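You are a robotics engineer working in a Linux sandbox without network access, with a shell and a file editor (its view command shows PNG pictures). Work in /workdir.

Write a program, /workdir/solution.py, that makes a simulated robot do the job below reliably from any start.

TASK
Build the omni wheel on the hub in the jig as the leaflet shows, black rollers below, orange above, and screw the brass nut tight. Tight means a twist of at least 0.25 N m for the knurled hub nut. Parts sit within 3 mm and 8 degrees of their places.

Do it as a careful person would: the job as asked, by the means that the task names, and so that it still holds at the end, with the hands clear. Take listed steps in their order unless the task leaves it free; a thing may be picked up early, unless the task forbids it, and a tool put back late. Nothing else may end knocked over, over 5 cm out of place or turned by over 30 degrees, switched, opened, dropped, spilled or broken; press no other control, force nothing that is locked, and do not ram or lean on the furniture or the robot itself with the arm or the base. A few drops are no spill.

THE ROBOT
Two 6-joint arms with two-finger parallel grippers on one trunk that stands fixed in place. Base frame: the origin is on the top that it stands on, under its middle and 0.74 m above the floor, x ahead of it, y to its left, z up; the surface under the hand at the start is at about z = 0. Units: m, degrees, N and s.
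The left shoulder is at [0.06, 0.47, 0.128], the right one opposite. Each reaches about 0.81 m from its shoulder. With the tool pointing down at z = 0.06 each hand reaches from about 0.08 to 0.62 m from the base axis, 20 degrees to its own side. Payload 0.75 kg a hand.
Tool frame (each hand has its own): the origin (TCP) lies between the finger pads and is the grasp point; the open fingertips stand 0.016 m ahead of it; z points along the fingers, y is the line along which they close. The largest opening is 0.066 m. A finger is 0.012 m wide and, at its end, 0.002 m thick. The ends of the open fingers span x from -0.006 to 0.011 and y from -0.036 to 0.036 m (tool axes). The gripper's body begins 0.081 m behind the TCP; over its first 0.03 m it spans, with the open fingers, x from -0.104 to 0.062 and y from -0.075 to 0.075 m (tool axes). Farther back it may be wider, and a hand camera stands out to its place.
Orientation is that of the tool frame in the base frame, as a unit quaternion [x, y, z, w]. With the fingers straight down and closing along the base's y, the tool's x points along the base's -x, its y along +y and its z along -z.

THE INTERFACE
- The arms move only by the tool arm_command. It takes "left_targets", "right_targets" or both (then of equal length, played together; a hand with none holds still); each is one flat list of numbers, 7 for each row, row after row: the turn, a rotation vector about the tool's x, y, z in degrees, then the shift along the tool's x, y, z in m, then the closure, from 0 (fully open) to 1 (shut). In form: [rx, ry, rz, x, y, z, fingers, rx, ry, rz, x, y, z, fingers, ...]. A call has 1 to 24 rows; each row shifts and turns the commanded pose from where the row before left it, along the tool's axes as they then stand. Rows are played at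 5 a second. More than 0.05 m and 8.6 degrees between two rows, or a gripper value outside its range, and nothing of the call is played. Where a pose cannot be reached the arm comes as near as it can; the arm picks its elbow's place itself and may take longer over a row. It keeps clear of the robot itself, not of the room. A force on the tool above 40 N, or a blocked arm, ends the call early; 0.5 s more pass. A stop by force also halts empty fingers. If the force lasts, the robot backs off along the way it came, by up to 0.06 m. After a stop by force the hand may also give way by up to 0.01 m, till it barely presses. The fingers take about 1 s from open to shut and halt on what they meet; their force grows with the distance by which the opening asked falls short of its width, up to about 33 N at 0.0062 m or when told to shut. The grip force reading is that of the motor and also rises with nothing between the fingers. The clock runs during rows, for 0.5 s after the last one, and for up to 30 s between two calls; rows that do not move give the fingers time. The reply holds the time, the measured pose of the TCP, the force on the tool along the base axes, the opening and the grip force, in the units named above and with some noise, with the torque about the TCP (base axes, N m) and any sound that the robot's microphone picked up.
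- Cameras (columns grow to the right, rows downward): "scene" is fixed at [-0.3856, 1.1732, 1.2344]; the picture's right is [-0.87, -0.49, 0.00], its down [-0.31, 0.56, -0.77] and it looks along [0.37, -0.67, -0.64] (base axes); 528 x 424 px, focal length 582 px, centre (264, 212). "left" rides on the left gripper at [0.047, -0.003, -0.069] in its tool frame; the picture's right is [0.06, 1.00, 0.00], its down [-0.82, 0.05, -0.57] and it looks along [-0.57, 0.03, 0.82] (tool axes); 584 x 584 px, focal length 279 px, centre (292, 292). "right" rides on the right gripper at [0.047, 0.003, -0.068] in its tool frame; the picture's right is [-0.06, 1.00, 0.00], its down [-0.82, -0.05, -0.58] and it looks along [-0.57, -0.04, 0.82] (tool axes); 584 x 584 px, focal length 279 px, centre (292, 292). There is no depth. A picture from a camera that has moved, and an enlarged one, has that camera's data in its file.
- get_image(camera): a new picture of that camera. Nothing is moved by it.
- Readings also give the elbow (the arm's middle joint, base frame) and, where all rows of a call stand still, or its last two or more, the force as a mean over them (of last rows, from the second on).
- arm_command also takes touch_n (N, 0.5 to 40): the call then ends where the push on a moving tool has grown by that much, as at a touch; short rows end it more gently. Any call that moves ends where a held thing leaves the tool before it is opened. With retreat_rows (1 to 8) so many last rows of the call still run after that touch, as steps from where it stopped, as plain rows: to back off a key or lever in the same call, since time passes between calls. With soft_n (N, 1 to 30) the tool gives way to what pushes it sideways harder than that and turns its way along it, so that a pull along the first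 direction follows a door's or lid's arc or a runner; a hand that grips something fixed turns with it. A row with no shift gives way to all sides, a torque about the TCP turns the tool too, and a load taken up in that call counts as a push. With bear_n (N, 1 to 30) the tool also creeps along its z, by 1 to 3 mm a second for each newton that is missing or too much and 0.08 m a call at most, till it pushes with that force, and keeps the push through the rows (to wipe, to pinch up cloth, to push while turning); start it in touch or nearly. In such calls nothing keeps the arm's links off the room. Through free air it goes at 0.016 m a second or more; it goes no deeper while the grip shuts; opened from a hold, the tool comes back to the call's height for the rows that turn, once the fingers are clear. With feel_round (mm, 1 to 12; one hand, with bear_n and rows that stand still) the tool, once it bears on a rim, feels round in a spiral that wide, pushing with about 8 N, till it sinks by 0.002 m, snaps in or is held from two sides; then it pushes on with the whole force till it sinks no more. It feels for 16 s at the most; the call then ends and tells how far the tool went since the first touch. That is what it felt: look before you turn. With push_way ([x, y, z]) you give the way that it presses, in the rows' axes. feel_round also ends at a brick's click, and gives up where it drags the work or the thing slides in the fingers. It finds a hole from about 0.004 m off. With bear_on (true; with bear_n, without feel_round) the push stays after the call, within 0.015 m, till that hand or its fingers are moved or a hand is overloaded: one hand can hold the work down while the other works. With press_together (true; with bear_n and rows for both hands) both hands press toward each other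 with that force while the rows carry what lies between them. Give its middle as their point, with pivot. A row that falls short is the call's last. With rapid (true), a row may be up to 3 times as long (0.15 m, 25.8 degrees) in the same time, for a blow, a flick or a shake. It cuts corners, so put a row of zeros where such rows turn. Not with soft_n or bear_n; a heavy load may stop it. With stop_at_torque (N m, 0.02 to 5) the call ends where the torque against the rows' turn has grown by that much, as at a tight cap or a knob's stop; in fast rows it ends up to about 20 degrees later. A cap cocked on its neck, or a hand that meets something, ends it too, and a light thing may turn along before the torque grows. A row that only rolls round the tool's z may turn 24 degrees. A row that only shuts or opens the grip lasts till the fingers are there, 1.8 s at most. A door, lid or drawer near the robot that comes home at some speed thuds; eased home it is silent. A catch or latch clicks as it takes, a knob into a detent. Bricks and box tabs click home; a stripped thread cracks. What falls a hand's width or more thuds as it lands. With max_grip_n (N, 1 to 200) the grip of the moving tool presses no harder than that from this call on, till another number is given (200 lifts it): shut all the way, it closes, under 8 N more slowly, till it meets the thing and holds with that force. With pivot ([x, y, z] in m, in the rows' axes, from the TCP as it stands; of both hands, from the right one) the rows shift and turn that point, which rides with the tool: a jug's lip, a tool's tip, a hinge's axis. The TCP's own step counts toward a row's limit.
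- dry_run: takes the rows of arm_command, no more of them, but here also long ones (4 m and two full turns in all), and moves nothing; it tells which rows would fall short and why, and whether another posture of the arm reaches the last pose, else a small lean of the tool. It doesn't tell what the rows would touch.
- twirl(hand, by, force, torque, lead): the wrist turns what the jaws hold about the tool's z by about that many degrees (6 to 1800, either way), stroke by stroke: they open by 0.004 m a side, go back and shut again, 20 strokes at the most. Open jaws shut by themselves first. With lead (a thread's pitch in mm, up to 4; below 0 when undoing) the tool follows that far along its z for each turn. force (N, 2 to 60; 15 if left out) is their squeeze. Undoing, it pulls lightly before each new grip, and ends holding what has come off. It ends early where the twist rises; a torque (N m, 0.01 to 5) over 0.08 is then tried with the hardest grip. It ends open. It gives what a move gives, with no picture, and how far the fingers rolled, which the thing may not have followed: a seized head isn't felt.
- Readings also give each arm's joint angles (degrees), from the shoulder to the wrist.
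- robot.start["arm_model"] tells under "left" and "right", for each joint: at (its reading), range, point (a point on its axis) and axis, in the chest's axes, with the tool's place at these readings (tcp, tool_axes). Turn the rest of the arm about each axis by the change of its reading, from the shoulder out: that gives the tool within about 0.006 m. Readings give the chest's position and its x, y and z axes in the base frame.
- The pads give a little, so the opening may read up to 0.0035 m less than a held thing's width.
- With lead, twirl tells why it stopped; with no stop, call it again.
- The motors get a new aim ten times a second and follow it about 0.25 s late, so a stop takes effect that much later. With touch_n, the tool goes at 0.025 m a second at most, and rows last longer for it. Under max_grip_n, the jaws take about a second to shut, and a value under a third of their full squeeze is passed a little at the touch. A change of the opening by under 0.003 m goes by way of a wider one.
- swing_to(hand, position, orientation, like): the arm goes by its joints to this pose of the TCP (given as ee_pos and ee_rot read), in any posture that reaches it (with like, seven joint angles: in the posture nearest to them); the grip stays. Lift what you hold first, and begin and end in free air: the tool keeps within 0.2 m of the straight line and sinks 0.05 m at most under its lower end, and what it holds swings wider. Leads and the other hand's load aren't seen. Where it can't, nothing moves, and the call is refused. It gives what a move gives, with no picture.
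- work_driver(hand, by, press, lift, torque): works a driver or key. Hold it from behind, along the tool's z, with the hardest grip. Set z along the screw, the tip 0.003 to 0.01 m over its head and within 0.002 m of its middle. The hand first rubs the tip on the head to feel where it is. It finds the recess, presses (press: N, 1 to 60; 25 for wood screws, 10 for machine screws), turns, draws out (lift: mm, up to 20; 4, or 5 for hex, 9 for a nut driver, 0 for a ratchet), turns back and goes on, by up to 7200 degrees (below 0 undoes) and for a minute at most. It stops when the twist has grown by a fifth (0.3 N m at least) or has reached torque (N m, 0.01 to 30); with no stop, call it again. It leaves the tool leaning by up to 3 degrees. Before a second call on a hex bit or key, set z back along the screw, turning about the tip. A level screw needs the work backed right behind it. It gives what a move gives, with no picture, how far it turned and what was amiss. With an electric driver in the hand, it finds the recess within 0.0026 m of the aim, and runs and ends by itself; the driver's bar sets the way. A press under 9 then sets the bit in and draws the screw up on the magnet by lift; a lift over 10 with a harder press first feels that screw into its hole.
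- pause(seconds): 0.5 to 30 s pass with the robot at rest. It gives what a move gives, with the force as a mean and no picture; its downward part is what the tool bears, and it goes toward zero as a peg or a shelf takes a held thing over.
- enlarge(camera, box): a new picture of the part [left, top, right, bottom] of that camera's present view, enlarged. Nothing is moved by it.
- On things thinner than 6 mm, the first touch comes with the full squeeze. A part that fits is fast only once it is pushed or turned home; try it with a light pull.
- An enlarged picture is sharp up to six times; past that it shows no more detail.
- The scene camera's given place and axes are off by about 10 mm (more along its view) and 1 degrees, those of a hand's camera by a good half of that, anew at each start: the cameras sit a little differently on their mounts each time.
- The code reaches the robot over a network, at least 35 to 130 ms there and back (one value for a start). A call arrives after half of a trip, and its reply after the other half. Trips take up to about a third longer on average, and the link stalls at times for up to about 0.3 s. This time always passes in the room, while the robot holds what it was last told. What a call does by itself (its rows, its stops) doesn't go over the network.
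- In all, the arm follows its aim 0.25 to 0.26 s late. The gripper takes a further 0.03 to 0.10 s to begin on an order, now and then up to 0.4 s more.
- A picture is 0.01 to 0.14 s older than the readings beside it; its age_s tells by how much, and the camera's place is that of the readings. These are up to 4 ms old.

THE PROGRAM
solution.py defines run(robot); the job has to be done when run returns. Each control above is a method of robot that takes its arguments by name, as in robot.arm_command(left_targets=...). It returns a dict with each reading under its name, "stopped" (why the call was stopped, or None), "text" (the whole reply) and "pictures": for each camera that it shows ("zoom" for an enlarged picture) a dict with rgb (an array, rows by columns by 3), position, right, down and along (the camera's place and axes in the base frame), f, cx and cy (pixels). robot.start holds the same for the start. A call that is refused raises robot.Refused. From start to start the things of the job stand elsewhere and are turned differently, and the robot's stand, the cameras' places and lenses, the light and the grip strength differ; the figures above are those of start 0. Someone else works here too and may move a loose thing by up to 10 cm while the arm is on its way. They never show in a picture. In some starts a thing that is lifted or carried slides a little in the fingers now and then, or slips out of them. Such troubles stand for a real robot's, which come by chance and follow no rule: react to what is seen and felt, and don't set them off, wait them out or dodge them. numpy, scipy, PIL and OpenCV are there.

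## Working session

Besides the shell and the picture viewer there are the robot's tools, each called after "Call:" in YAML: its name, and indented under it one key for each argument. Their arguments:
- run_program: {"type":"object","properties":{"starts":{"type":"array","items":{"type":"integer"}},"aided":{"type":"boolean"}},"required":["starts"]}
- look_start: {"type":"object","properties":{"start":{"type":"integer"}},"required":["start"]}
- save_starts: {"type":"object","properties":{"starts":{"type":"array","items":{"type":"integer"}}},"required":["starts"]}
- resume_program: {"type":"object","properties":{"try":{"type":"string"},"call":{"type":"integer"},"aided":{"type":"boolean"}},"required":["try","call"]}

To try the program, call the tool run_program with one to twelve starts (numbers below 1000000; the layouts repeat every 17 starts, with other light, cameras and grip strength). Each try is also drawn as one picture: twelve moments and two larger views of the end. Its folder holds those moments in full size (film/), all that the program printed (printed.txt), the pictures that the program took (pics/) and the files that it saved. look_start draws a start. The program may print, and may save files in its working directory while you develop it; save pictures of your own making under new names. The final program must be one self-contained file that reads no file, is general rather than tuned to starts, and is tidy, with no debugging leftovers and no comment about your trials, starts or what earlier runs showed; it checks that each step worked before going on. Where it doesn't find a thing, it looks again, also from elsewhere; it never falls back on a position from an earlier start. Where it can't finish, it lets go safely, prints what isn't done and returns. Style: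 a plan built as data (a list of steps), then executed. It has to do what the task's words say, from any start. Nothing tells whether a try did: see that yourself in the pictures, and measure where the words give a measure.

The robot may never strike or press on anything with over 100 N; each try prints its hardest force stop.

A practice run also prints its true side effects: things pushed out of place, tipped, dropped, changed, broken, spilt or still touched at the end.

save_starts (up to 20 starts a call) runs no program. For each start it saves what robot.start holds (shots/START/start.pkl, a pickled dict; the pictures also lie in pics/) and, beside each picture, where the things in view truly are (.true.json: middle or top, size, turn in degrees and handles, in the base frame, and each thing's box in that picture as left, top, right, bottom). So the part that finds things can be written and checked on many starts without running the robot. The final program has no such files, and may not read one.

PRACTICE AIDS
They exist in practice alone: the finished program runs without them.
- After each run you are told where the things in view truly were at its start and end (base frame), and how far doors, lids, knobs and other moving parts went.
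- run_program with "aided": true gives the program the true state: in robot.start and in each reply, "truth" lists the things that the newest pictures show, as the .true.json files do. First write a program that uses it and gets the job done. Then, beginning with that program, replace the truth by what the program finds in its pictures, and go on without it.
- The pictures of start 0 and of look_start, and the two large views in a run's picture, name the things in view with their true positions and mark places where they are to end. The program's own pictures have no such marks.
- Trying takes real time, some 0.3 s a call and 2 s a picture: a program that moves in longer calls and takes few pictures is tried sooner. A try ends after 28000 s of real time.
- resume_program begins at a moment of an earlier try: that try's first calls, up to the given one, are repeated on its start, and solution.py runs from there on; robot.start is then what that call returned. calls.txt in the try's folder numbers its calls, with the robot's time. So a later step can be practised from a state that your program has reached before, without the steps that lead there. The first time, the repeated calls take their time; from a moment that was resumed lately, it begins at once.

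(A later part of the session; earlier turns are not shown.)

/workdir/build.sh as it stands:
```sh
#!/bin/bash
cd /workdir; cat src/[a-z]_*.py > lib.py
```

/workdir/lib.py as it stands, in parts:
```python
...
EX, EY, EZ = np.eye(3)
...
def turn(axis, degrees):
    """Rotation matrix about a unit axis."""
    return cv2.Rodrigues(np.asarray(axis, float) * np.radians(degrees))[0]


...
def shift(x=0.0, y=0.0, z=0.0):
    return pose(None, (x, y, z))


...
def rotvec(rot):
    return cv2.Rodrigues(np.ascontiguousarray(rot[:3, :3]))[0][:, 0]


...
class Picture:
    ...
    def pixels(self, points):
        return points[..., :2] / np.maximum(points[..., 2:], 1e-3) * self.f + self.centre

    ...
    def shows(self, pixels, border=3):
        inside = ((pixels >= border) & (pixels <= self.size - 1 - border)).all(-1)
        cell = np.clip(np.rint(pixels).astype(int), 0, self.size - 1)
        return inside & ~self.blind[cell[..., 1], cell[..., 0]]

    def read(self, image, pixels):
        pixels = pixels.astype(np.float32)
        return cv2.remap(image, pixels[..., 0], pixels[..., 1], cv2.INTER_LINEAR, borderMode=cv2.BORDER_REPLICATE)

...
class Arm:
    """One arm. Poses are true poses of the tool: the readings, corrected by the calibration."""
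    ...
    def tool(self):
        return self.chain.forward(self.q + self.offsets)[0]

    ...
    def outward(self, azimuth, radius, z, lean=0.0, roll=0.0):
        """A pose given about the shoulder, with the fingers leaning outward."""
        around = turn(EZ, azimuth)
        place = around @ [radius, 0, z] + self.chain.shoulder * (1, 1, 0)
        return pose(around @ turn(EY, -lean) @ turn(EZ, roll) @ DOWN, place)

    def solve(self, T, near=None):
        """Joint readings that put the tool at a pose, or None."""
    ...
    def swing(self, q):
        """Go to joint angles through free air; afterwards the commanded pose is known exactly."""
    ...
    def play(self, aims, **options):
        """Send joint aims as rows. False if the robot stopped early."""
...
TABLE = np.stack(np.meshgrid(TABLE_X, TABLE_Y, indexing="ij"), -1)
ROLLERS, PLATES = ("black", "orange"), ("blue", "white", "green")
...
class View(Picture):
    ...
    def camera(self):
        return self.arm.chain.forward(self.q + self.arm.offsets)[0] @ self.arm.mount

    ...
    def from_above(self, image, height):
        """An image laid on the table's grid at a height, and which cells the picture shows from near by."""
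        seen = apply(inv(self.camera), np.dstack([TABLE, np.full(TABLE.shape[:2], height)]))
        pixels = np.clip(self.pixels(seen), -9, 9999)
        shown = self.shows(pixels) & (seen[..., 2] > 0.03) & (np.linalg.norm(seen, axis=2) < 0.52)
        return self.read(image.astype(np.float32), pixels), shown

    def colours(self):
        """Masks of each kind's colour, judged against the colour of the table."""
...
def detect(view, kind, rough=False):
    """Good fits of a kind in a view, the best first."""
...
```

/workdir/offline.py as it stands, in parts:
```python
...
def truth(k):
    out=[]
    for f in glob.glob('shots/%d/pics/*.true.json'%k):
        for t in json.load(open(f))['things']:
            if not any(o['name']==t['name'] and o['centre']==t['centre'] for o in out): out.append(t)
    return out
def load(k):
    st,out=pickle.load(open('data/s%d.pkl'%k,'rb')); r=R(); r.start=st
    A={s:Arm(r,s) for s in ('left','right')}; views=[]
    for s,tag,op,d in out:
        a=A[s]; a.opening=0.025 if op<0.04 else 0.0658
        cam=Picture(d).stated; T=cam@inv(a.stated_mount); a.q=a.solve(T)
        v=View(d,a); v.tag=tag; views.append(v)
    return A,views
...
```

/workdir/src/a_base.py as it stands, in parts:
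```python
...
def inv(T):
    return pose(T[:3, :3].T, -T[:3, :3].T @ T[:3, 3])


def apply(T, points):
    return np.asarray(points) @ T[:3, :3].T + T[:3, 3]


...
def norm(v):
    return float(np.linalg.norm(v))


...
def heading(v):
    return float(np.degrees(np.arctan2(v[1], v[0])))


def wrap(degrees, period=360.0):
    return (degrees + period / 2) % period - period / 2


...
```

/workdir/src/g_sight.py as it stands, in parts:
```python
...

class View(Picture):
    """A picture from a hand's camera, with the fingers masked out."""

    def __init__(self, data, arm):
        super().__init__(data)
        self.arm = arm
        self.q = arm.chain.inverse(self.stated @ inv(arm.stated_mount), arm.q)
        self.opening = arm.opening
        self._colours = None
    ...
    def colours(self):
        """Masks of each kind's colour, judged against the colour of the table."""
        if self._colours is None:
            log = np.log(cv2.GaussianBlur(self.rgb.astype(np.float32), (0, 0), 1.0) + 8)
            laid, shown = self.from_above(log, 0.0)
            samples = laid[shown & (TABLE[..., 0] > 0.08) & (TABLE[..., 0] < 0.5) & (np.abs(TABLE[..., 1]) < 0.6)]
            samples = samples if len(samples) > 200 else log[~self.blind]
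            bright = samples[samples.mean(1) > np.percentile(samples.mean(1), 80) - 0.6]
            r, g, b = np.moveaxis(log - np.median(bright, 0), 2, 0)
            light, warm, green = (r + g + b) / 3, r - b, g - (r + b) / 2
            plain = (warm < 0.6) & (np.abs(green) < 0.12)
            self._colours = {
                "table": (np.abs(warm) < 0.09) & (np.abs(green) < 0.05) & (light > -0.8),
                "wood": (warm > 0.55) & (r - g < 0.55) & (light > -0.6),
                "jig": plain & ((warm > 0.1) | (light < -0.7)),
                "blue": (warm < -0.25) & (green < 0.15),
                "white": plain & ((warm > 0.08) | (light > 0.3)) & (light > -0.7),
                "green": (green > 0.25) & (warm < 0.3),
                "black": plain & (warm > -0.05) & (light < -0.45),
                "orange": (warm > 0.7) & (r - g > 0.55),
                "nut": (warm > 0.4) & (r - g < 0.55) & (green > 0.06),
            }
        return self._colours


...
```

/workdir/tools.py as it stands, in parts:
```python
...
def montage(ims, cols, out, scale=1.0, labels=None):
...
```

```bash
cd /workdir && cat > t17.py <<'E'
from offline import *
import sys
for k in map(int,sys.argv[1:]):
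    A,W,S,H=pickle.load(open('tmp/cal%d.pkl'%k,'rb')); tr=[t for t in truth(k) if t['name'] in('wheel roller','knurled hub nut')]
    hits=[[] for t in tr]; t0=time.time(); false=[]
    for i,v in enumerate(W):
        if v.tag!='wide': continue
        for kind in ROLLERS+('nut',):
            for f in detect(v,kind):
                T=v.camera@f.T; d=[norm(T[:2,3]-t['centre'][:2]) if (kind=='nut')==('nut' in t['name']) else 9 for t in tr]; j=int(np.argmin(d))
                if d[j]<0.015: hits[j].append((f.score,d[j]*1000,wrap(heading(T[:3,0])-tr[j]['yaw'],180)*(kind!='nut')))
                else: false.append('%s v%d %.2f %s'%(kind,i,f.score,np.round(T[:3,3]*1000)))
    print(k,'%.0fs'%(time.time()-t0),len(tr),' '.join('%d:%.2f/%.0f/%.0f'%(len(h),*max(h)) if h else 'MISS%s'%t['centre'] for h,t in zip(hits,tr)),'\n   false:',false,flush=True)
E
export OMP_NUM_THREADS=1 OPENBLAS_NUM_THREADS=1; (python t17.py 0 1 2 3 4 5 6 7 8 > tmp/a.txt &  python t17.py 9 10 11 12 13 14 15 16 > tmp/b.txt; wait); cat tmp/a.txt tmp/b.txt
```

```text
0 32s 13 6:0.91/5/0 5:0.90/1/0 4:0.87/6/-0 3:0.90/2/0 4:0.85/5/1 5:0.91/6/4 1:0.89/6/-0 4:0.81/7/2 7:0.89/7/1 3:0.86/3/-2 4:0.92/9/2 1:0.83/2/1 6:0.89/2/0 
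   false: ['black v3 0.59 [567. 222.  15.]', 'black v4 0.56 [561. 221.  22.]', 'orange v5 0.58 [559. 218.  12.]', 'orange v5 0.57 [574. 193.  12.]', 'black v11 0.58 [292. -15.  16.]', 'black v12 0.55 [301.  63.  16.]', 'black v12 0.55 [-51.  31.   6.]']
1 42s 13 3:0.89/6/-1 1:0.80/3/-2 3:0.89/5/0 4:0.90/8/-1 1:0.83/3/-0 1:0.86/1/-2 6:0.91/5/-0 2:0.91/7/1 6:0.90/5/-1 1:0.88/10/1 3:0.90/11/0 4:0.89/6/-0 3:0.86/5/-0 
   false: ['black v1 0.56 [ 21. -49.  10.]', 'orange v3 0.64 [576. 240.   6.]', 'orange v3 0.56 [588. 196.   5.]', 'orange v4 0.58 [685. 236.  10.]', 'orange v5 0.58 [665. 341.  10.]', 'orange v5 0.56 [701. 360.  11.]', 'nut v5 0.60 [528.  14.   2.]', 'black v6 0.61 [ 213. -128.   20.]', 'black v11 0.68 [271. -12.  10.]', 'black v12 0.63 [193.  21.  24.]', 'black v12 0.55 [ 108. -149.    6.]', 'black v13 0.64 [ 423. -277.   14.]', 'black v16 0.61 [403. 211.  22.]']
2 33s 13 4:0.85/8/-0 6:0.87/14/-0 2:0.80/9/-1 1:0.75/10/2 2:0.81/6/3 4:0.90/7/1 3:0.85/10/1 2:0.84/3/1 3:0.87/2/1 4:0.89/7/2 2:0.85/7/1 1:0.86/5/2 5:0.84/4/0 
   false: ['black v4 0.55 [564. 112.  14.]', 'black v5 0.85 [474.  21.  -0.]', 'orange v5 0.63 [576.  88.  14.]', 'orange v5 0.55 [582. 128.  11.]', 'orange v10 0.84 [ 514. -481.    4.]', 'black v11 0.59 [303. -72.  17.]', 'black v12 0.61 [309. -66.  13.]', 'orange v13 0.85 [ 599. -274.    7.]', 'black v15 0.58 [329.  12.  26.]', 'black v16 0.63 [193. 291.  22.]']
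3 29s 13 1:0.80/2/0 3:0.92/3/1 2:0.92/2/1 2:0.92/3/0 4:0.87/1/2 3:0.87/2/1 1:0.81/4/-1 2:0.87/5/2 6:0.91/1/1 4:0.85/5/1 1:0.82/5/1 1:0.72/2/2 3:0.84/4/0 
   false: ['black v0 0.57 [452. 515.  21.]', 'orange v0 0.66 [566. 378.  14.]', 'black v1 0.63 [138.  82.  12.]', 'black v1 0.62 [ 25. -44.   9.]', 'black v1 0.61 [-32. -29.   9.]', 'black v2 0.57 [ 67. -29.  12.]', 'black v2 0.56 [102. -24.  20.]', 'orange v3 0.67 [561. 345.   8.]', 'orange v3 0.67 [637. 351.   7.]', 'orange v3 0.65 [557. 381.  15.]', 'nut v3 0.56 [614. 363.  -3.]', 'orange v4 0.64 [688. 406.   9.]', 'orange v4 0.63 [688. 447.   6.]', 'orange v4 0.61 [738. 394.   2.]', 'orange v4 0.58 [602. 113.  10.]', 'orange v4 0.57 [713. 460.  11.]', 'orange v5 0.57 [543. 391.  14.]', 'black v11 0.60 [196.  26.  11.]', 'black v11 0.59 [144.  -7.  12.]', 'black v11 0.57 [92. 21.  9.]', 'black v12 0.61 [191.  21.  11.]', 'black v12 0.58 [89. 14. 14.]', 'black v12 0.56 [311.  33.  16.]', 'black v15 0.57 [328.  44.   4.]', 'black v16 0.56 [168.  77.  19.]']
4 26s 13 6:0.93/7/1 2:0.82/2/0 4:0.84/8/4 2:0.85/5/2 2:0.67/6/20 4:0.86/7/2 3:0.84/12/3 1:0.67/4/-6 4:0.92/6/1 1:0.84/5/-0 2:0.85/5/1 2:0.84/6/-0 3:0.85/4/-0 
   false: ['black v1 0.59 [ 24. -36.   9.]', 'black v2 0.62 [-5. -4. 16.]', 'black v2 0.61 [-39. -33.  11.]', 'black v4 0.56 [564. 190.  22.]', 'orange v4 0.56 [615. 112.   8.]', 'orange v5 0.61 [643. 144.   6.]', 'orange v5 0.60 [572. 180.  13.]', 'orange v5 0.59 [629. 186.   7.]', 'orange v5 0.59 [577. 144.   4.]', 'nut v5 0.58 [599. -56.   3.]', 'black v6 0.61 [ 187. -141.   11.]', 'black v11 0.61 [ 170. -167.   12.]', 'black v12 0.72 [314.   4.   6.]', 'black v12 0.63 [ 172. -171.    7.]', 'black v15 0.56 [334.  82.  25.]', 'nut v15 0.60 [591.  17.  -6.]']
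5 27s 13 2:0.88/3/0 3:0.87/4/6 2:0.91/10/0 1:0.92/2/0 6:0.91/6/-0 5:0.88/6/-0 2:0.89/3/2 6:0.88/2/0 2:0.88/6/1 4:0.86/2/0 1:0.87/6/0 2:0.90/5/-0 3:0.84/5/-0 
   false: ['black v1 0.59 [298.  21.  15.]', 'black v1 0.58 [-34. -27.   8.]', 'black v1 0.56 [ 16. -32.   8.]', 'black v2 0.61 [177.  -3.  11.]', 'black v2 0.56 [127. -43.  19.]', 'black v4 0.57 [576. 188.  21.]', 'orange v4 0.58 [583. 184.  13.]', 'orange v5 0.61 [650. 156.   6.]', 'orange v5 0.60 [585. 153.   3.]', 'orange v5 0.59 [580. 200.   8.]', 'nut v5 0.60 [582. -46.   5.]', 'black v11 0.56 [296.  -3.  13.]', 'black v12 0.60 [307. -17.  16.]', 'black v12 0.55 [138.  -7.  16.]', 'black v15 0.58 [468.  25.  21.]', 'black v16 0.56 [224. -80.  11.]']
6 40s 13 1:0.88/6/1 6:0.95/4/0 3:0.92/7/1 1:0.80/4/-1 2:0.80/5/-1 3:0.91/13/-1 6:0.91/3/0 1:0.86/2/-0 4:0.90/12/-0 2:0.90/0/2 4:0.85/0/-0 4:0.91/5/5 2:0.83/6/-0 
   false: ['black v1 0.58 [ 27. -40.   6.]', 'black v2 0.57 [168. -92.  15.]', 'black v2 0.56 [ 109. -139.   17.]', 'orange v2 0.60 [354. -84.   7.]', 'orange v4 0.58 [573. 157.  15.]', 'orange v5 0.61 [581. 142.  11.]', 'orange v5 0.60 [630. 178.   8.]', 'orange v5 0.59 [572. 172.  14.]', 'orange v5 0.58 [639. 136.   9.]', 'nut v5 0.57 [595. -65.   5.]', 'black v6 0.62 [ 215. -131.   22.]', 'black v11 0.56 [129. -96.  15.]', 'black v15 0.63 [332.  84.  19.]', 'black v15 0.58 [337. -30.   9.]', 'nut v15 0.58 [598. -10.  -2.]']
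7 40s 13 1:0.88/4/1 2:0.94/4/0 1:0.80/1/1 4:0.87/7/0 5:0.92/2/0 5:0.88/0/-0 2:0.88/14/1 1:0.90/5/1 2:0.91/14/2 1:0.84/11/2 6:0.87/1/-1 2:0.78/9/1 5:0.81/6/0 
   false: ['black v2 0.62 [ 159. -147.    8.]', 'black v4 0.57 [507. 238.  20.]', 'orange v5 0.61 [700. 329.  12.]', 'orange v5 0.58 [664. 310.  11.]', 'orange v5 0.55 [559. 254.   8.]', 'black v6 0.56 [262. -49.   8.]', 'orange v6 0.57 [561.  34.  11.]', 'black v11 0.57 [268. -65.  17.]', 'black v12 0.56 [263. -15.  12.]', 'orange v13 0.90 [ 487. -419.    4.]']
8 37s 13 1:0.86/1/1 3:0.91/0/2 4:0.83/9/-0 2:0.83/1/-1 2:0.88/7/-1 4:0.88/4/-1 3:0.84/4/1 4:0.86/2/1 3:0.88/5/2 1:0.87/5/1 4:0.82/10/-14 5:0.82/3/0 6:0.81/5/-0 
   false: ['black v4 0.55 [570. 202.  21.]', 'orange v4 0.58 [578. 198.  12.]', 'orange v5 0.57 [579. 167.   6.]', 'orange v5 0.57 [577. 214.  12.]', 'orange v5 0.56 [643. 169.   7.]', 'black v12 0.63 [312.  95.  22.]', 'black v12 0.61 [311. -65.  18.]', 'black v12 0.59 [ 293. -140.   19.]']
9 27s 13 2:0.87/2/-2 1:0.89/7/0 4:0.90/2/-0 6:0.89/6/1 3:0.92/3/3 2:0.92/5/-0 2:0.79/2/0 1:0.81/2/1 2:0.77/3/3 2:0.87/3/2 5:0.86/3/1 1:0.90/0/1 2:0.86/4/0 
   false: ['black v2 0.58 [ 171. -111.   20.]', 'black v4 0.61 [539. 247.  16.]', 'black v12 0.62 [310. -64.  18.]', 'black v12 0.56 [ 134. -190.    3.]', 'black v15 0.62 [329.  90.  21.]', 'black v15 0.58 [333. -34.  16.]', 'nut v15 0.60 [548.  79.  -0.]']
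10 41s 13 1:0.59/7/7 3:0.86/2/-0 1:0.85/8/1 2:0.90/7/-0 4:0.91/2/-0 2:0.92/4/-0 2:0.82/7/1 2:0.88/8/0 3:0.84/8/1 3:0.86/8/3 5:0.91/8/1 1:0.85/7/0 2:0.87/7/-0 
   false: ['black v0 0.61 [557. 317.  20.]', 'orange v0 0.64 [575. 355.  18.]', 'black v1 0.55 [-40. -23.  10.]', 'black v2 0.56 [292.  83.  18.]', 'black v3 0.58 [410. 222.  17.]', 'orange v3 0.64 [570. 309.   5.]', 'orange v3 0.61 [563. 348.  12.]', 'orange v3 0.60 [640. 312.   7.]', 'orange v3 0.58 [625. 356.   3.]', 'nut v3 0.57 [619. 325.  -4.]', 'orange v4 0.62 [693. 353.  11.]', 'orange v4 0.60 [691. 399.   9.]', 'orange v4 0.59 [737. 347.   8.]', 'orange v4 0.55 [604. 316.   8.]', 'orange v5 0.56 [631. 363.  10.]', 'black v11 0.59 [194.   1.   4.]', 'black v11 0.58 [119.  10.  11.]', 'black v12 0.61 [118.   9.  10.]', 'black v12 0.59 [17. 51.  4.]', 'black v12 0.57 [208.  79.  17.]', 'black v12 0.57 [150. -26.  17.]', 'black v12 0.56 [125.  26.  13.]', 'black v15 0.55 [320.  39.   9.]']
11 36s 13 2:0.87/12/0 4:0.91/9/0 1:0.94/10/-1 6:0.86/7/-2 1:0.88/3/-1 2:0.85/11/-1 2:0.87/4/-1 2:0.84/11/-0 2:0.86/11/-1 5:0.88/7/-1 2:0.87/12/0 2:0.80/7/1 4:0.87/10/-0 
   false: ['black v0 0.88 [436. 370.   9.]', 'black v0 0.58 [534. 308.  20.]', 'orange v0 0.63 [563. 338.  16.]', 'black v1 0.61 [ 16. -33.   9.]', 'orange v3 0.63 [617. 294.   8.]', 'orange v3 0.62 [547. 298.   7.]', 'orange v3 0.59 [557. 341.  16.]', 'nut v3 0.56 [601. 310.  -4.]', 'orange v4 0.65 [713. 371.  16.]', 'orange v4 0.64 [685. 321.   6.]', 'orange v4 0.61 [718. 312.  12.]', 'orange v4 0.57 [683. 367.  10.]', 'orange v5 0.90 [494. -72.   4.]', 'orange v5 0.56 [608. 333.  14.]', 'black v11 0.60 [ 224. -109.   10.]', 'black v11 0.56 [101. -33.  16.]', 'orange v11 0.58 [102. -27.  10.]', 'black v12 0.66 [104. -33.  14.]', 'black v12 0.57 [232. -61.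  13.]', 'black v12 0.56 [299. 102.  17.]', 'black v16 0.61 [292. 270.  17.]', 'black v16 0.57 [401. -50.  24.]', 'black v16 0.55 [479. -69.  23.]']
12 26s 13 2:0.85/3/1 4:0.92/4/1 2:0.85/12/2 3:0.93/8/1 1:0.90/8/1 2:0.95/5/2 3:0.91/5/1 1:0.79/2/0 4:0.90/4/2 2:0.71/3/0 2:0.92/5/2 3:0.87/4/2 4:0.86/2/0 
   false: ['black v1 0.57 [310.  44.  12.]', 'black v3 0.72 [567. 183.  15.]', 'orange v5 0.68 [748. 179.  12.]', 'orange v5 0.63 [636. 141.   4.]', 'orange v5 0.59 [569. 144.   5.]', 'orange v5 0.59 [567. 180.  11.]', 'orange v5 0.59 [620. 185.   8.]', 'nut v5 0.55 [596. -63.  -1.]', 'black v11 0.62 [300. -13.  19.]', 'black v12 0.64 [308. -20.  15.]', 'black v15 0.60 [331.  83.  20.]', 'nut v15 0.58 [596.  -3.  -1.]']
13 28s 13 4:0.91/7/-1 2:0.91/6/0 3:0.88/4/-1 1:0.80/5/-1 2:0.87/6/-1 3:0.89/5/-1 2:0.84/2/-0 3:0.87/2/1 5:0.91/5/-0 2:0.88/4/0 3:0.88/1/0 4:0.90/0/1 2:0.89/5/-0 
   false: ['black v1 0.61 [-27. -11.  16.]', 'black v1 0.60 [ 17. -35.   5.]', 'black v2 0.55 [287. -56.  16.]', 'black v3 0.58 [578. 272.  19.]', 'orange v3 0.66 [572. 266.  15.]', 'orange v3 0.66 [580. 227.   5.]', 'nut v3 0.57 [626. 233.  -2.]', 'orange v4 0.71 [741. 285.  12.]', 'orange v4 0.68 [712. 234.   9.]', 'orange v4 0.66 [712. 282.  10.]', 'orange v4 0.61 [571. 276.  16.]', 'orange v5 0.64 [634.  23.   4.]', 'orange v5 0.64 [746. 365.   8.]', 'orange v5 0.58 [570. 291.  15.]', 'orange v5 0.56 [573. 244.   9.]', 'black v11 0.65 [206.  27.  21.]', 'black v11 0.61 [199. -73.  16.]', 'black v11 0.55 [ 221. -124.   12.]', 'black v12 0.62 [206.  25.  24.]', 'black v12 0.58 [319.  34.  15.]', 'black v16 0.72 [393. 176.  23.]']
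14 28s 13 3:0.89/3/2 3:0.85/2/0 2:0.87/1/1 2:0.88/5/-0 2:0.89/5/-0 1:0.86/3/1 4:0.86/11/-0 4:0.86/1/0 1:0.88/3/-0 5:0.82/4/1 3:0.78/5/-1 5:0.80/1/-0 4:0.87/3/-0 
   false: ['black v0 0.59 [563. 268.  21.]', 'black v1 0.55 [ 25. -43.   8.]', 'black v1 0.55 [300.  78.  17.]', 'black v3 0.63 [581. 280.  18.]', 'black v3 0.56 [478. 318.  11.]', 'orange v3 0.64 [581. 229.   5.]', 'orange v3 0.60 [581. 274.  16.]', 'orange v4 0.64 [747. 287.   7.]', 'orange v4 0.63 [711. 284.   9.]', 'orange v4 0.60 [715. 230.  13.]', 'orange v4 0.59 [568. 279.  18.]', 'orange v5 0.65 [634.  28.   6.]', 'orange v5 0.56 [571. 285.   9.]', 'nut v5 0.55 [594.  56.   1.]', 'black v12 0.56 [317.  33.  15.]']
15 34s 13 3:0.80/11/0 3:0.85/10/-1 3:0.89/11/-0 2:0.86/12/-1 3:0.82/14/-1 1:0.78/9/-1 2:0.83/3/0 3:0.87/3/1 3:0.84/2/-1 2:0.90/4/-1 2:0.85/4/-1 3:0.90/5/-0 4:0.78/6/-0 
   false: ['black v2 0.56 [314.  43.  17.]', 'black v4 0.55 [571. 172.  14.]', 'orange v4 0.57 [585. 163.  13.]', 'orange v5 0.58 [589. 139.   4.]', 'orange v5 0.57 [644. 180.   7.]', 'orange v5 0.55 [584. 175.  13.]', 'nut v5 0.61 [592. -66.   1.]', 'black v11 0.63 [112. -17.  12.]', 'black v11 0.61 [221. -16.  18.]', 'black v12 0.61 [191. -90.  15.]', 'black v12 0.58 [215. -11.  15.]', 'black v15 0.55 [332.  78.  22.]', 'nut v15 0.60 [601.  10.  -5.]', 'black v16 0.56 [337. -58.  22.]']
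16 41s 12 4:0.91/9/0 4:0.90/11/-1 1:0.92/5/-0 2:0.96/5/-0 3:0.91/9/-1 2:0.83/10/-0 4:0.88/4/1 1:0.82/5/-1 2:0.78/3/1 1:0.88/6/-1 3:0.88/4/1 2:0.86/4/-0 
   false: ['black v0 0.91 [473. 437.   3.]', 'black v2 0.57 [ 134. -156.   15.]', 'black v2 0.56 [309.  57.   4.]', 'black v3 0.91 [471. 438.   6.]', 'black v4 0.81 [468. 438.   8.]', 'orange v4 0.61 [620.  85.  14.]', 'orange v4 0.58 [571. 159.  13.]', 'orange v5 0.60 [579. 144.  11.]', 'orange v5 0.59 [628. 179.   8.]', 'orange v5 0.59 [639. 136.   5.]', 'orange v5 0.57 [571. 174.  13.]', 'black v6 0.61 [ 132. -154.   14.]', 'black v11 0.69 [ 243. -160.    9.]', 'nut v15 0.55 [590.  11.  -6.]']
```

```bash
cd /workdir && cat > t18.py <<'E'
from offline import *
ims=[]
for k in (0,1,2,3,7,10,14,16):
    A,W,S,H=pickle.load(open('tmp/cal%d.pkl'%k,'rb'))
    tab=np.zeros(TABLE.shape[:2]); seen=tab.copy(); wood=tab.copy(); pale=tab.copy()
    for v in W:
        c,s=v.from_above(np.dstack([v.colours()[n] for n in('table','wood','white')]),0.0)
        tab+=c[...,0]*s; wood+=c[...,1]*s; pale+=c[...,2]*s; seen+=s
    im=np.zeros(tab.shape+(3,),np.uint8); im[seen>0]=(70,70,70); im[pale>0.5*seen]=(255,255,255); im[wood>0.5*seen]=(200,150,60); im[tab>0.5]=(120,150,220); im[tab>0.5*seen]=(40,90,200)
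    ims.append(im[::-1,::-1])
montage(ims,3,'tmp/m1.png',1.25,labels=(0,1,2,3,7,10,14,16))
E
python t18.py
```

```text
(no output)
```

View /workdir/tmp/m1.png

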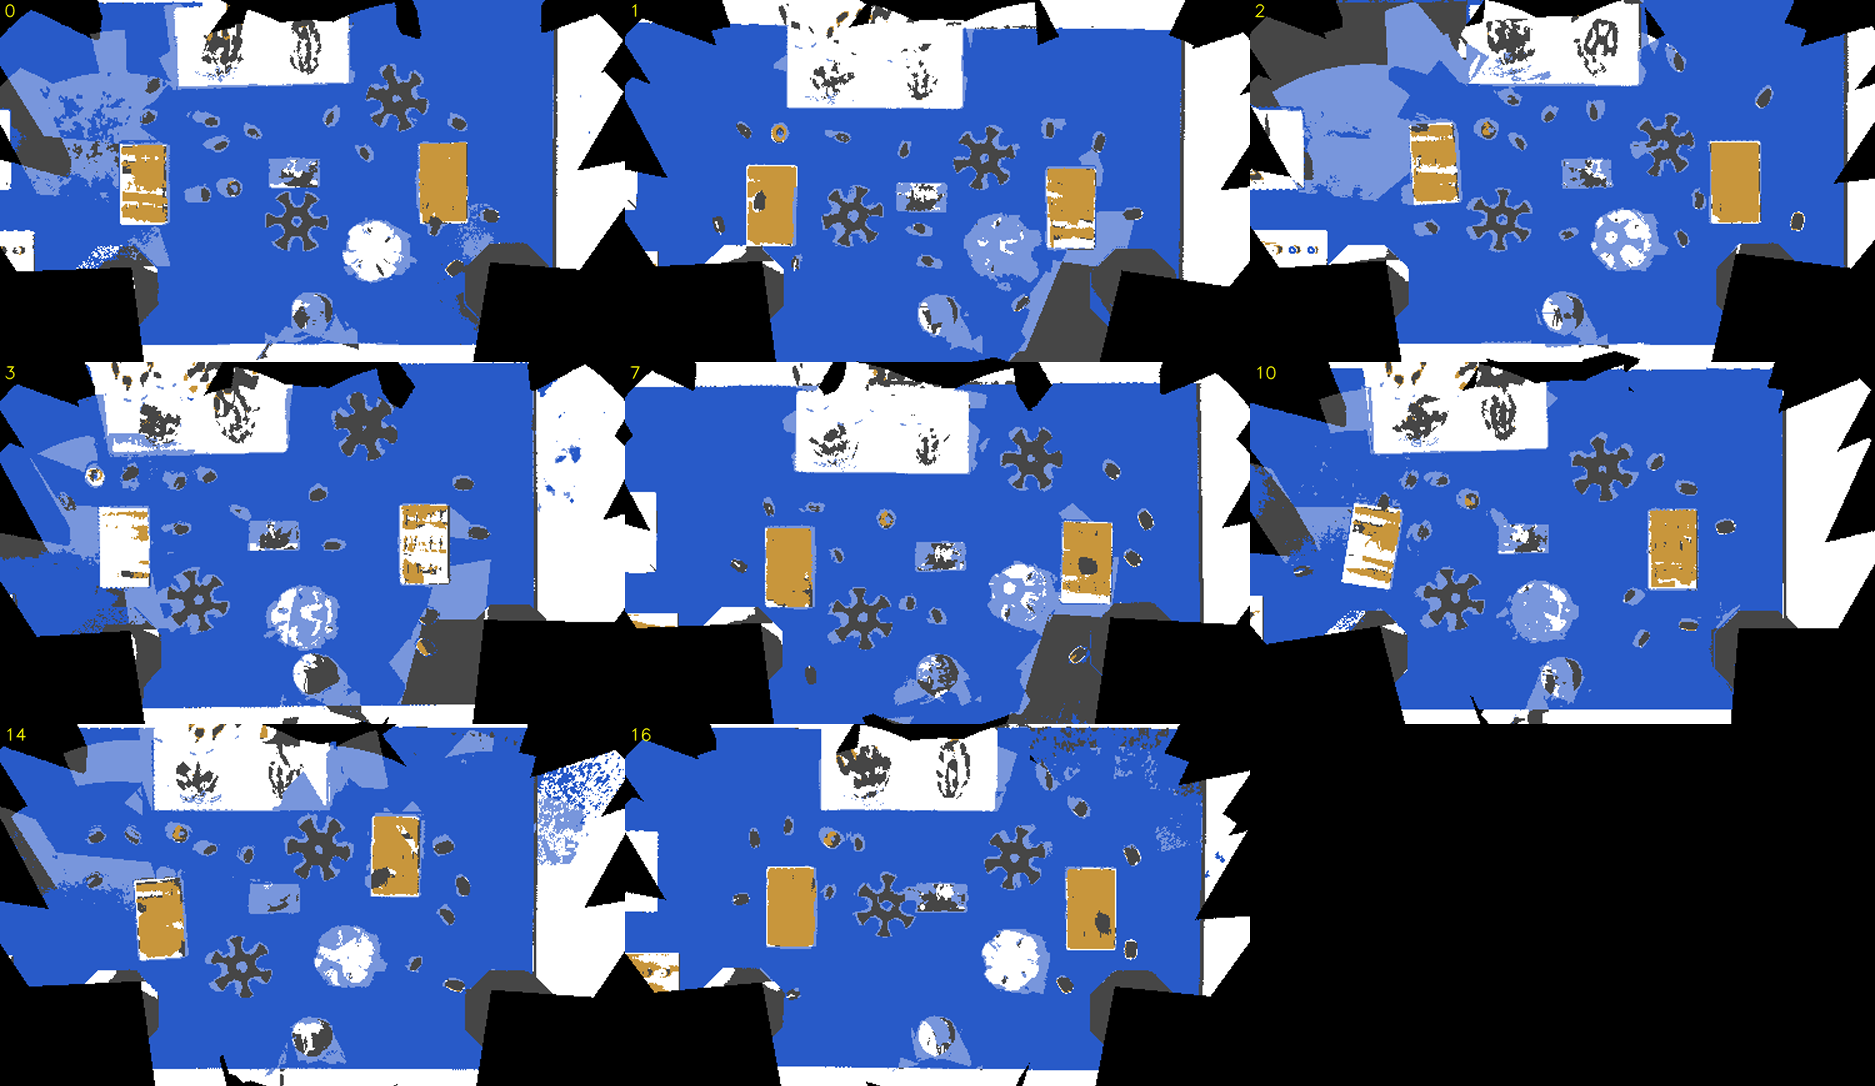

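```bash
cd /workdir && python - <<'E'
s=open('src/g_sight.py').read()
a=s.index("            bright = samples[");b=s.index("            light, warm, green =")
s=s[:a]+'''            r, g, b = np.moveaxis(log - table_colour(samples), 2, 0)
'''+s[b:]
s=s.replace('''class View(Picture):''','''def table_colour(samples):
    """The table's colour among log colours: the coolest large patch that is neither dark nor vivid."""
    light, warm, green = samples.mean(1), samples[:, 0] - samples[:, 2], samples @ (-0.5, 1, -0.5)
    dull = (light > np.percentile(light, 80) - 0.7) & (warm > -0.6) & (green < 0.2)
    if dull.sum() > 20:
        samples = samples[dull & (np.abs(warm - np.percentile(warm[dull], 15, method="nearest")) < 0.09)]
    return np.median(samples, 0)


class View(Picture):''')
s=s.replace('''plain = (warm < 0.6)''','''plain = (warm < 0.5)''').replace('''"wood": (warm > 0.55)''','''"wood": (warm > 0.5)''')
open('src/g_sight.py','w').write(s)
E
./build.sh; cat > t19.py <<'E'
from offline import *
for k in (0,3,7):
    A,W,S,H=pickle.load(open('tmp/cal%d.pkl'%k,'rb'))
    best=[]
    for dx in np.arange(0.19,0.235,0.005):
      for sl in np.arange(56,84,2):
        u,w=np.meshgrid(np.arange(-0.05,0.32,0.002),np.arange(0.01,0.25,0.002))
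        P=np.dstack([H[0,3]+dx+w*np.cos(np.radians(sl)),H[1,3]+u,w*np.sin(np.radians(sl))]); I=[]
        for v in W:
            s=apply(inv(v.camera),P); px=np.clip(v.pixels(s),-9,9999); ok=v.shows(px)&(s[...,2]>0.05)&(s[...,2]<0.45)
            if ok.mean()>0.25: I.append((v.read(v.tone[...,2],px),ok))
        c=[np.corrcoef(a[oa&ob],b[oa&ob])[0,1] for i,(a,oa) in enumerate(I) for b,ob in I[:i] if (oa&ob).mean()>0.15]
        best.append((np.mean(c),dx,sl))
    print(k,np.array(sorted(best)[-3:]).round(3).tolist())
E
python t19.py; python t18.py
```

```text
0 [[0.749, 0.205, 62.0], [0.751, 0.21, 64.0], [0.759, 0.2, 60.0]]
3 [[0.847, 0.19, 60.0], [0.853, 0.19, 64.0], [0.873, 0.19, 62.0]]
7 [[0.845, 0.195, 60.0], [0.864, 0.195, 62.0], [0.899, 0.19, 60.0]]
```

View /workdir/tmp/m1.png

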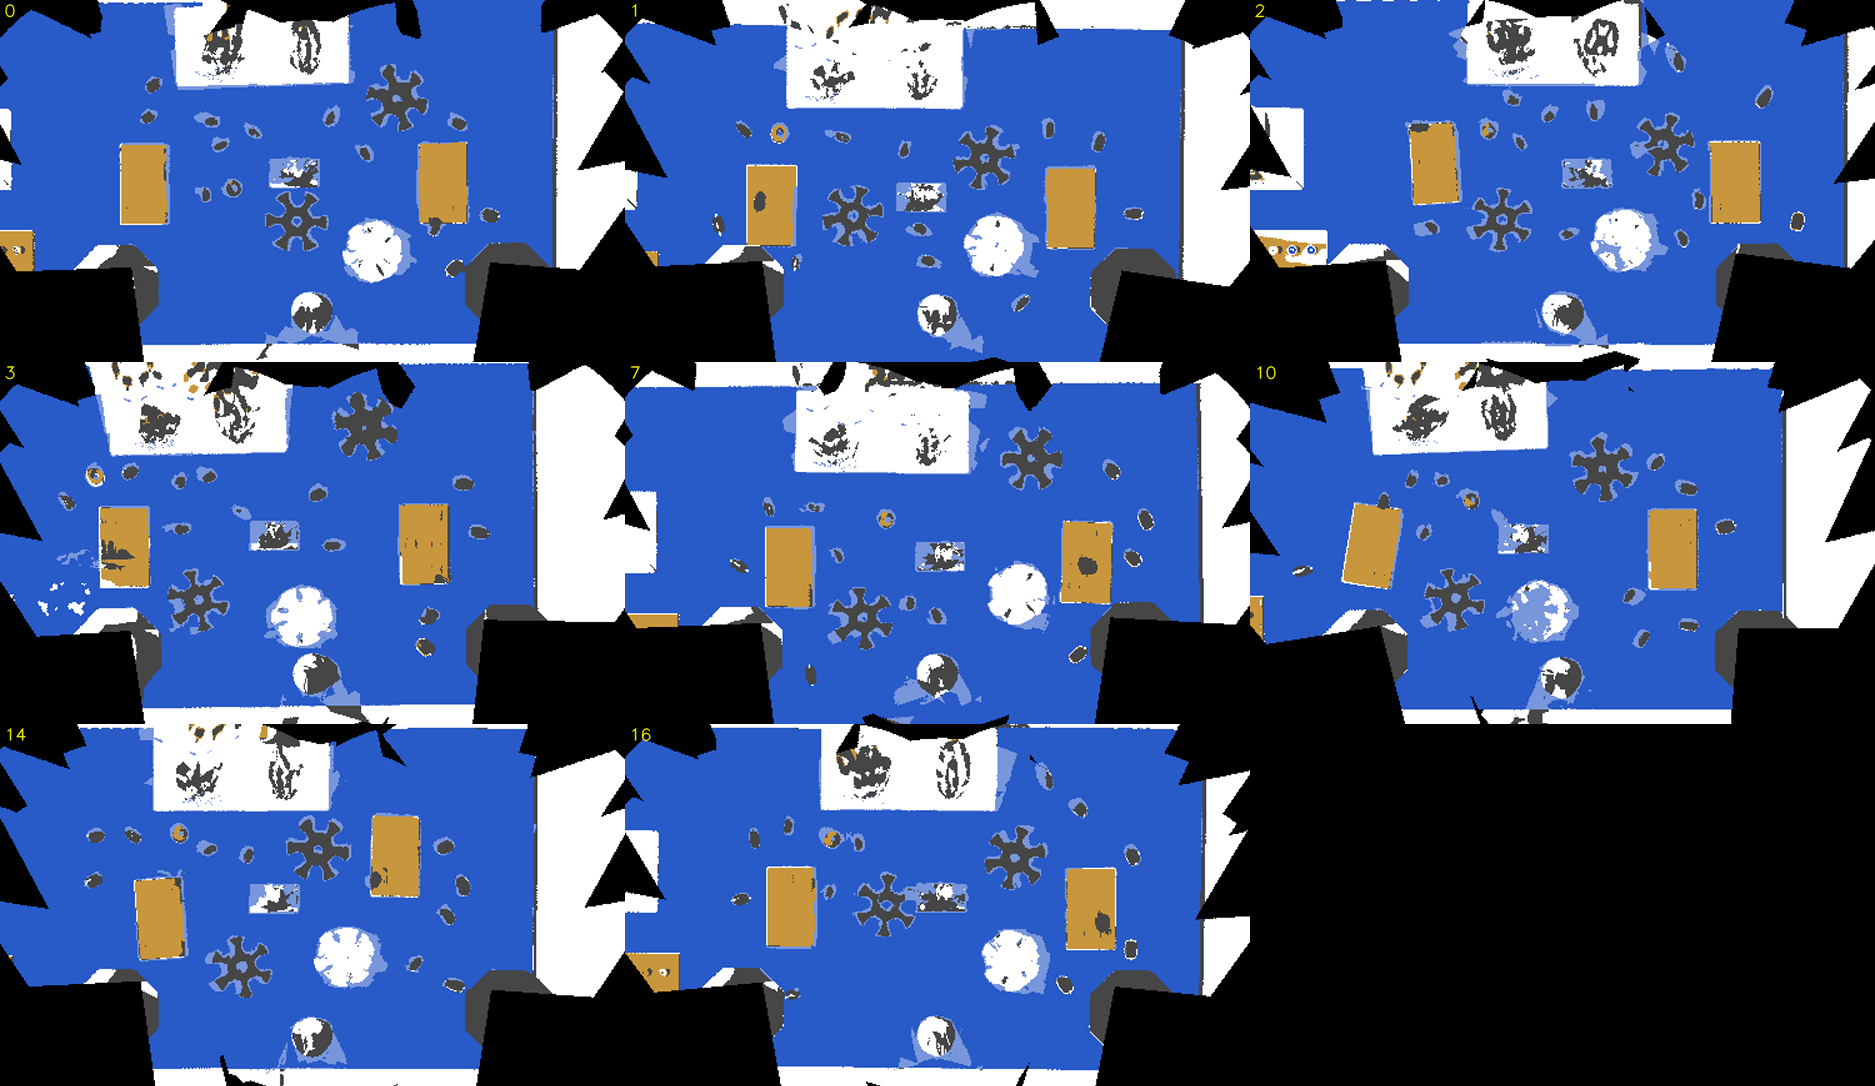

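```bash
cd /workdir && cat > exp.py <<'E'
import pickle
def run(robot):
    A={s:Arm(robot,s) for s in ('left','right')}; out=[]
    for s,a in A.items(): a.swing(a.solve(a.outward(a.sign*5,0.22,0.24)))
    a=A['left']; rng=np.random.default_rng(1)
    a.swing(a.solve(a.outward(10,0.5,0.14,5,40)))
    T0=a.outward(10,0.5,0.07,5,40)
    hi=np.radians([0.2,-0.2,-0.3,0.1,0.4,0.3]); lo=np.radians([-0.2,-1.7,-0.9,-0.1,-0.3,-0.3]); mid=(hi+lo)/2; half=(hi-lo)/2
    def Q(dz,d=(0,0)): return a.solve(shift(d[0],d[1],dz)@T0)
    q0=Q(0)
    def report(tag,E):
        E=np.array(E); print(tag,'mean',E.mean(0).round(2),'sd',E.std(0).round(2))
    def err():
        e=turn(EZ,-10)@(a.tool[:3,3]-T0[:3,3])*1000; return [*e,*np.degrees(turn(EZ,-10)@rotvec(a.tool[:3,:3]@T0[:3,:3].T))]
    def scramble(): a.play([Q(0.03)+mid+np.radians(rng.normal(size=6)*0.8)]*2)
    def dither(q,n,amp,sg=1): return [q+mid+sg*half*amp*(1-k/n)*(-1)**k for k in range(n+1)]
    pats={
     'down4':lambda:(a.play([Q(0.02)+mid]*2),a.play([Q(0.02*(1-k/4))+mid for k in range(1,5)])),
     'down1':lambda:(a.play([Q(0.02)+mid]*2),a.play([q0+mid]*2)),
     'diag4':lambda:(a.play([q0+mid-np.radians([1.5,3,1.5,1.5,1.5,1.5])]*2),a.play([q0+mid-np.radians([1.5,3,1.5,1.5,1.5,1.5])*(1-k/4) for k in range(1,5)])),
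     'diag1':lambda:(a.play([q0+mid-np.radians([1.,2.5,1.2,1.,1.2,1.])]*2),a.play([q0+mid]*2)),
     'diag12':lambda:(a.play([q0+mid-np.radians([1.5,3,1.5,1.5,1.5,1.5])]*2),a.play([q0+mid-np.radians([1.5,3,1.5,1.5,1.5,1.5])*(1-k/12) for k in range(1,13)])),
     'dith12x3':lambda:a.play([q0+mid]+dither(q0,12,3)),
     'dith22x3':lambda:a.play([q0+mid]+dither(q0,22,3)),
     'dith22x6':lambda:a.play([q0+mid]+dither(q0,22,6)),
     'swing':lambda:a.swing(q0),
    }
    for tag,f in pats.items():
        E=[]
        for k in range(8):
            scramble(); f(); E.append(err())
        report(tag,E)
E
cat lib.py exp.py > solution.py
```

```text
(no output)
```

Call:
run_program:
  starts: [0]

```text
start 0: the program ran to its end; ended at 375 s after 203 calls; force stops 0; side effects: none; picture: runs/012_start0/film.png
truly, at the start (base frame, m): slotted plate middle [0.216, 0.035, 0.006], turned 178.0 degrees; middle plate middle [0.145, -0.148, 0.015], turned -167.0 degrees; cover plate middle [0.503, -0.209, 0.006], turned 76.0 degrees; wheel roller middle [0.395, 0.22, 0.013], turned -65.0 degrees; wheel roller middle [0.278, 0.254, 0.013], turned -179.0 degrees; wheel roller middle [0.536, 0.38, 0.013], turned 121.0 degrees; wheel roller middle [0.451, 0.239, 0.013], turned -84.0 degrees; wheel roller middle [0.463, 0.391, 0.013], turned -61.0 degrees; wheel roller middle [0.424, 0.139, 0.013], turned -125.0 degrees; wheel roller middle [0.224, -0.432, 0.013], turned 86.0 degrees; wheel roller middle [0.458, -0.048, 0.013], turned -33.0 degrees; wheel roller middle [0.373, -0.13, 0.013], turned -138.0 degrees; wheel roller middle [0.198, -0.298, 0.016], turned 170.0 degrees; wheel roller middle [0.442, -0.356, 0.013], turned 62.0 degrees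; wheel roller middle [0.102, -0.344, 0.013], turned -47.0 degrees; knurled hub nut middle [0.294, 0.186, 0.007], turned -85.0 degrees
truly, at the end (base frame, m): slotted plate middle [0.216, 0.035, 0.006], turned 178.0 degrees; middle plate middle [0.145, -0.148, 0.015], turned -167.0 degrees; cover plate middle [0.503, -0.209, 0.006], turned 76.0 degrees; wheel roller middle [0.395, 0.22, 0.013], turned -65.0 degrees; wheel roller middle [0.278, 0.254, 0.013], turned -179.0 degrees; wheel roller middle [0.536, 0.38, 0.013], turned 121.0 degrees; wheel roller middle [0.451, 0.239, 0.013], turned -84.0 degrees; wheel roller middle [0.463, 0.391, 0.013], turned -61.0 degrees; wheel roller middle [0.424, 0.139, 0.013], turned -125.0 degrees; wheel roller middle [0.224, -0.432, 0.013], turned 86.0 degrees; wheel roller middle [0.458, -0.048, 0.013], turned -33.0 degrees; wheel roller middle [0.373, -0.13, 0.013], turned -138.0 degrees; wheel roller middle [0.198, -0.298, 0.016], turned 170.0 degrees; wheel roller middle [0.442, -0.356, 0.013], turned 62.0 degrees; wheel roller middle [0.102, -0.344, 0.013], turned -47.0 degrees; knurled hub nut middle [0.294, 0.186, 0.007], turned -85.0 degrees
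down4 mean [ 3.16  0.95  8.04  0.02 -1.02  0.13] sd [0.44 0.85 0.87 0.12 0.17 0.23]
down1 mean [ 2.82  0.48  8.03  0.05 -0.97 -0.16] sd [0.75 0.49 0.75 0.09 0.06 0.19]
diag4 mean [ 4.32  2.11  8.38  0.36 -1.34 -0.11] sd [0.54 0.46 0.67 0.08 0.11 0.17]
diag1 mean [ 3.75  1.91  7.84  0.36 -1.21 -0.1 ] sd [0.81 0.95 1.08 0.12 0.11 0.08]
diag12 mean [ 3.73  2.48  4.8   0.21 -1.07  0.25] sd [0.56 0.45 1.43 0.14 0.18 0.17]
dith12x3 mean [ 0.68  1.38 -5.71 -0.04  0.14  0.25] sd [0.61 0.71 1.   0.07 0.14 0.12]
dith22x3 mean [-0.35  2.65 -3.41 -0.31 -0.12  0.17] sd [0.78 0.59 0.94 0.08 0.2  0.11]
dith22x6 mean [-2.42  4.74 -7.05 -0.32  0.33  0.05] sd [0.49 1.31 1.4  0.04 0.1  0.12]
swing mean [ 2.19 -0.38  6.8   0.01 -0.65 -0.14] sd [0.25 1.19 0.18 0.14 0.14 0.33]
```

```bash
cd /workdir && python - <<'E'
s=open('exp.py').read()
a=s.index("    pats={"); 
s=s[:a]+'''    D=np.radians([1.5,3,1.5,1.5,1.5,1.5])
    def mj(n): t=np.arange(1,n+1)/n; return 10*t**3-15*t**4+6*t**5
    def ex(n): return list(1-0.6**np.arange(1,n))+[1]
    pats={
     'swingdiag':lambda:(a.swing(q0-D),a.swing(q0)),
     'swingdiag.5':lambda:(a.swing(q0-D*.6),a.swing(q0)),
     'swingdown':lambda:(a.swing(Q(0.04)-D*(1,0,0,1,0,1)),a.swing(Q(0.02)),a.swing(q0)),
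     'mj8':lambda:(a.swing(q0-D),a.play([a.aim+D*k for k in mj(8)])),
     'mj16':lambda:(a.swing(q0-D),a.play([a.aim+D*k for k in mj(16)])),
     'ex10':lambda:(a.swing(q0-D),a.play([a.aim+D*k for k in ex(10)])),
    }
    for tag,f in pats.items():
        E=[]
        for k in range(8):
            scramble(); f(); E.append(err())
        report(tag,E)
    for st in (0.05,0.15):
      for j in (0,1,2,4):
        a.swing(q0-D); a.swing(q0); L=[]; e0=np.array(err()); q=q0.copy()
        for k in range(8):
            q[j]+=np.radians(st); t0=a.swing(q)['time_s']; L.append(np.array(err())[:3]-e0[:3])
        print(j,st,np.round(L,1).T.tolist(),t0)
'''
open('exp.py','w').write(s)
E
cat lib.py exp.py > solution.py
```

```text
(no output)
```

Call:
run_program:
  starts: [0]

```text
start 0: the program ran to its end; ended at 276 s after 235 calls; force stops 0; side effects: none; picture: runs/013_start0/film.png
truly, at the start (base frame, m): slotted plate middle [0.216, 0.035, 0.006], turned 178.0 degrees; middle plate middle [0.145, -0.148, 0.015], turned -167.0 degrees; cover plate middle [0.503, -0.209, 0.006], turned 76.0 degrees; wheel roller middle [0.395, 0.22, 0.013], turned -65.0 degrees; wheel roller middle [0.278, 0.254, 0.013], turned -179.0 degrees; wheel roller middle [0.536, 0.38, 0.013], turned 121.0 degrees; wheel roller middle [0.451, 0.239, 0.013], turned -84.0 degrees; wheel roller middle [0.463, 0.391, 0.013], turned -61.0 degrees; wheel roller middle [0.424, 0.139, 0.013], turned -125.0 degrees; wheel roller middle [0.224, -0.432, 0.013], turned 86.0 degrees; wheel roller middle [0.458, -0.048, 0.013], turned -33.0 degrees; wheel roller middle [0.373, -0.13, 0.013], turned -138.0 degrees; wheel roller middle [0.198, -0.298, 0.016], turned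 170.0 degrees; wheel roller middle [0.442, -0.356, 0.013], turned 62.0 degrees; wheel roller middle [0.102, -0.344, 0.013], turned -47.0 degrees; knurled hub nut middle [0.294, 0.186, 0.007], turned -85.0 degrees
truly, at the end (base frame, m): slotted plate middle [0.216, 0.035, 0.006], turned 178.0 degrees; middle plate middle [0.145, -0.148, 0.015], turned -167.0 degrees; cover plate middle [0.503, -0.209, 0.006], turned 76.0 degrees; wheel roller middle [0.395, 0.22, 0.013], turned -65.0 degrees; wheel roller middle [0.278, 0.254, 0.013], turned -179.0 degrees; wheel roller middle [0.536, 0.38, 0.013], turned 121.0 degrees; wheel roller middle [0.451, 0.239, 0.013], turned -84.0 degrees; wheel roller middle [0.463, 0.391, 0.013], turned -61.0 degrees; wheel roller middle [0.424, 0.139, 0.013], turned -125.0 degrees; wheel roller middle [0.224, -0.432, 0.013], turned 86.0 degrees; wheel roller middle [0.458, -0.048, 0.013], turned -33.0 degrees; wheel roller middle [0.373, -0.13, 0.013], turned -138.0 degrees; wheel roller middle [0.198, -0.298, 0.016], turned 170.0 degrees; wheel roller middle [0.442, -0.356, 0.013], turned 62.0 degrees; wheel roller middle [0.102, -0.344, 0.013], turned -47.0 degrees; knurled hub nut middle [0.294, 0.186, 0.007], turned -85.0 degrees
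swingdiag mean [ 3.43  0.82  7.11  0.23 -1.13 -0.23] sd [0.27 0.27 0.24 0.08 0.1  0.12]
swingdiag.5 mean [ 3.34  1.33  6.81  0.14 -1.03 -0.2 ] sd [0.38 0.32 0.36 0.11 0.06 0.18]
swingdown mean [ 2.17  0.51  6.73  0.18 -0.58 -0.21] sd [0.19 0.2  0.15 0.13 0.12 0.05]
mj8 mean [ 2.07  1.7   5.27  0.25 -0.78 -0.11] sd [0.3  0.45 0.79 0.08 0.18 0.17]
mj16 mean [ 1.71  1.14  5.1   0.12 -0.69  0.04] sd [0.56 0.28 0.94 0.13 0.23 0.13]
ex10 mean [ 1.88  1.09  5.07  0.09 -0.64  0.07] sd [0.73 0.46 0.94 0.06 0.25 0.05]
0 0.05 [[-0.8, -1.0, -1.2, -1.4, -1.6, -1.7, -1.9, -1.8], [-0.2, -0.2, -0.2, -0.4, -1.1, -1.2, -1.3, -2.2], [-0.8, -1.0, -1.3, -1.8, -1.9, -2.2, -2.4, -2.5]] 214.5
1 0.05 [[-0.4, -1.5, -1.5, -3.7, -3.7, -3.7, -3.6, -3.5], [-0.1, 0.2, 0.2, -0.2, -0.2, -0.2, -0.2, -0.2], [-0.7, -1.9, -2.2, -6.1, -6.2, -6.4, -6.4, -7.0]] 223.3
2 0.05 [[-1.6, -1.7, -1.8, -2.2, -2.4, -2.5, -2.6, -3.5], [-0.0, -0.0, -0.1, 0.2, -0.5, -0.6, -0.6, -0.6], [-2.2, -2.4, -2.6, -2.8, -3.2, -3.4, -3.6, -4.8]] 231.9
4 0.05 [[-0.2, -1.9, -2.0, -2.1, -2.2, -2.5, -2.6, -2.7], [-0.2, -0.1, -0.0, -0.1, -0.1, -0.3, -0.4, -0.3], [-0.8, -2.7, -2.9, -3.0, -3.2, -3.4, -3.6, -3.7]] 241.0
0 0.15 [[-0.8, -0.9, -1.0, -1.0, -1.3, -1.8, -1.8, -2.1], [-0.5, -1.4, -3.6, -4.5, -6.3, -6.7, -8.2, -10.2], [-1.6, -1.8, -2.2, -2.4, -2.5, -2.8, -2.9, -3.1]] 249.6
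1 0.15 [[-1.6, -3.3, -3.3, -3.1, -2.7, -4.5, -4.9, -3.5], [-0.1, -0.0, -0.0, -0.1, -0.1, -0.2, -0.5, -0.5], [-1.8, -6.2, -6.3, -6.4, -7.5, -11.0, -12.2, -12.2]] 258.4
2 0.15 [[-1.4, -2.5, -3.0, -4.4, -4.8, -5.1, -7.0, -7.5], [-1.1, -0.9, -0.8, -0.8, -0.8, -0.8, -0.7, -0.7], [-1.8, -3.2, -3.8, -5.5, -5.9, -6.1, -8.5, -8.9]] 267.1
4 0.15 [[-2.5, -2.5, -2.7, -2.9, -4.4, -4.4, -4.5, -6.8], [0.2, 0.1, -0.5, -0.6, -0.3, -0.3, -0.4, -0.4], [-4.7, -4.8, -4.8, -4.9, -5.2, -5.2, -5.4, -5.9]] 275.8
```

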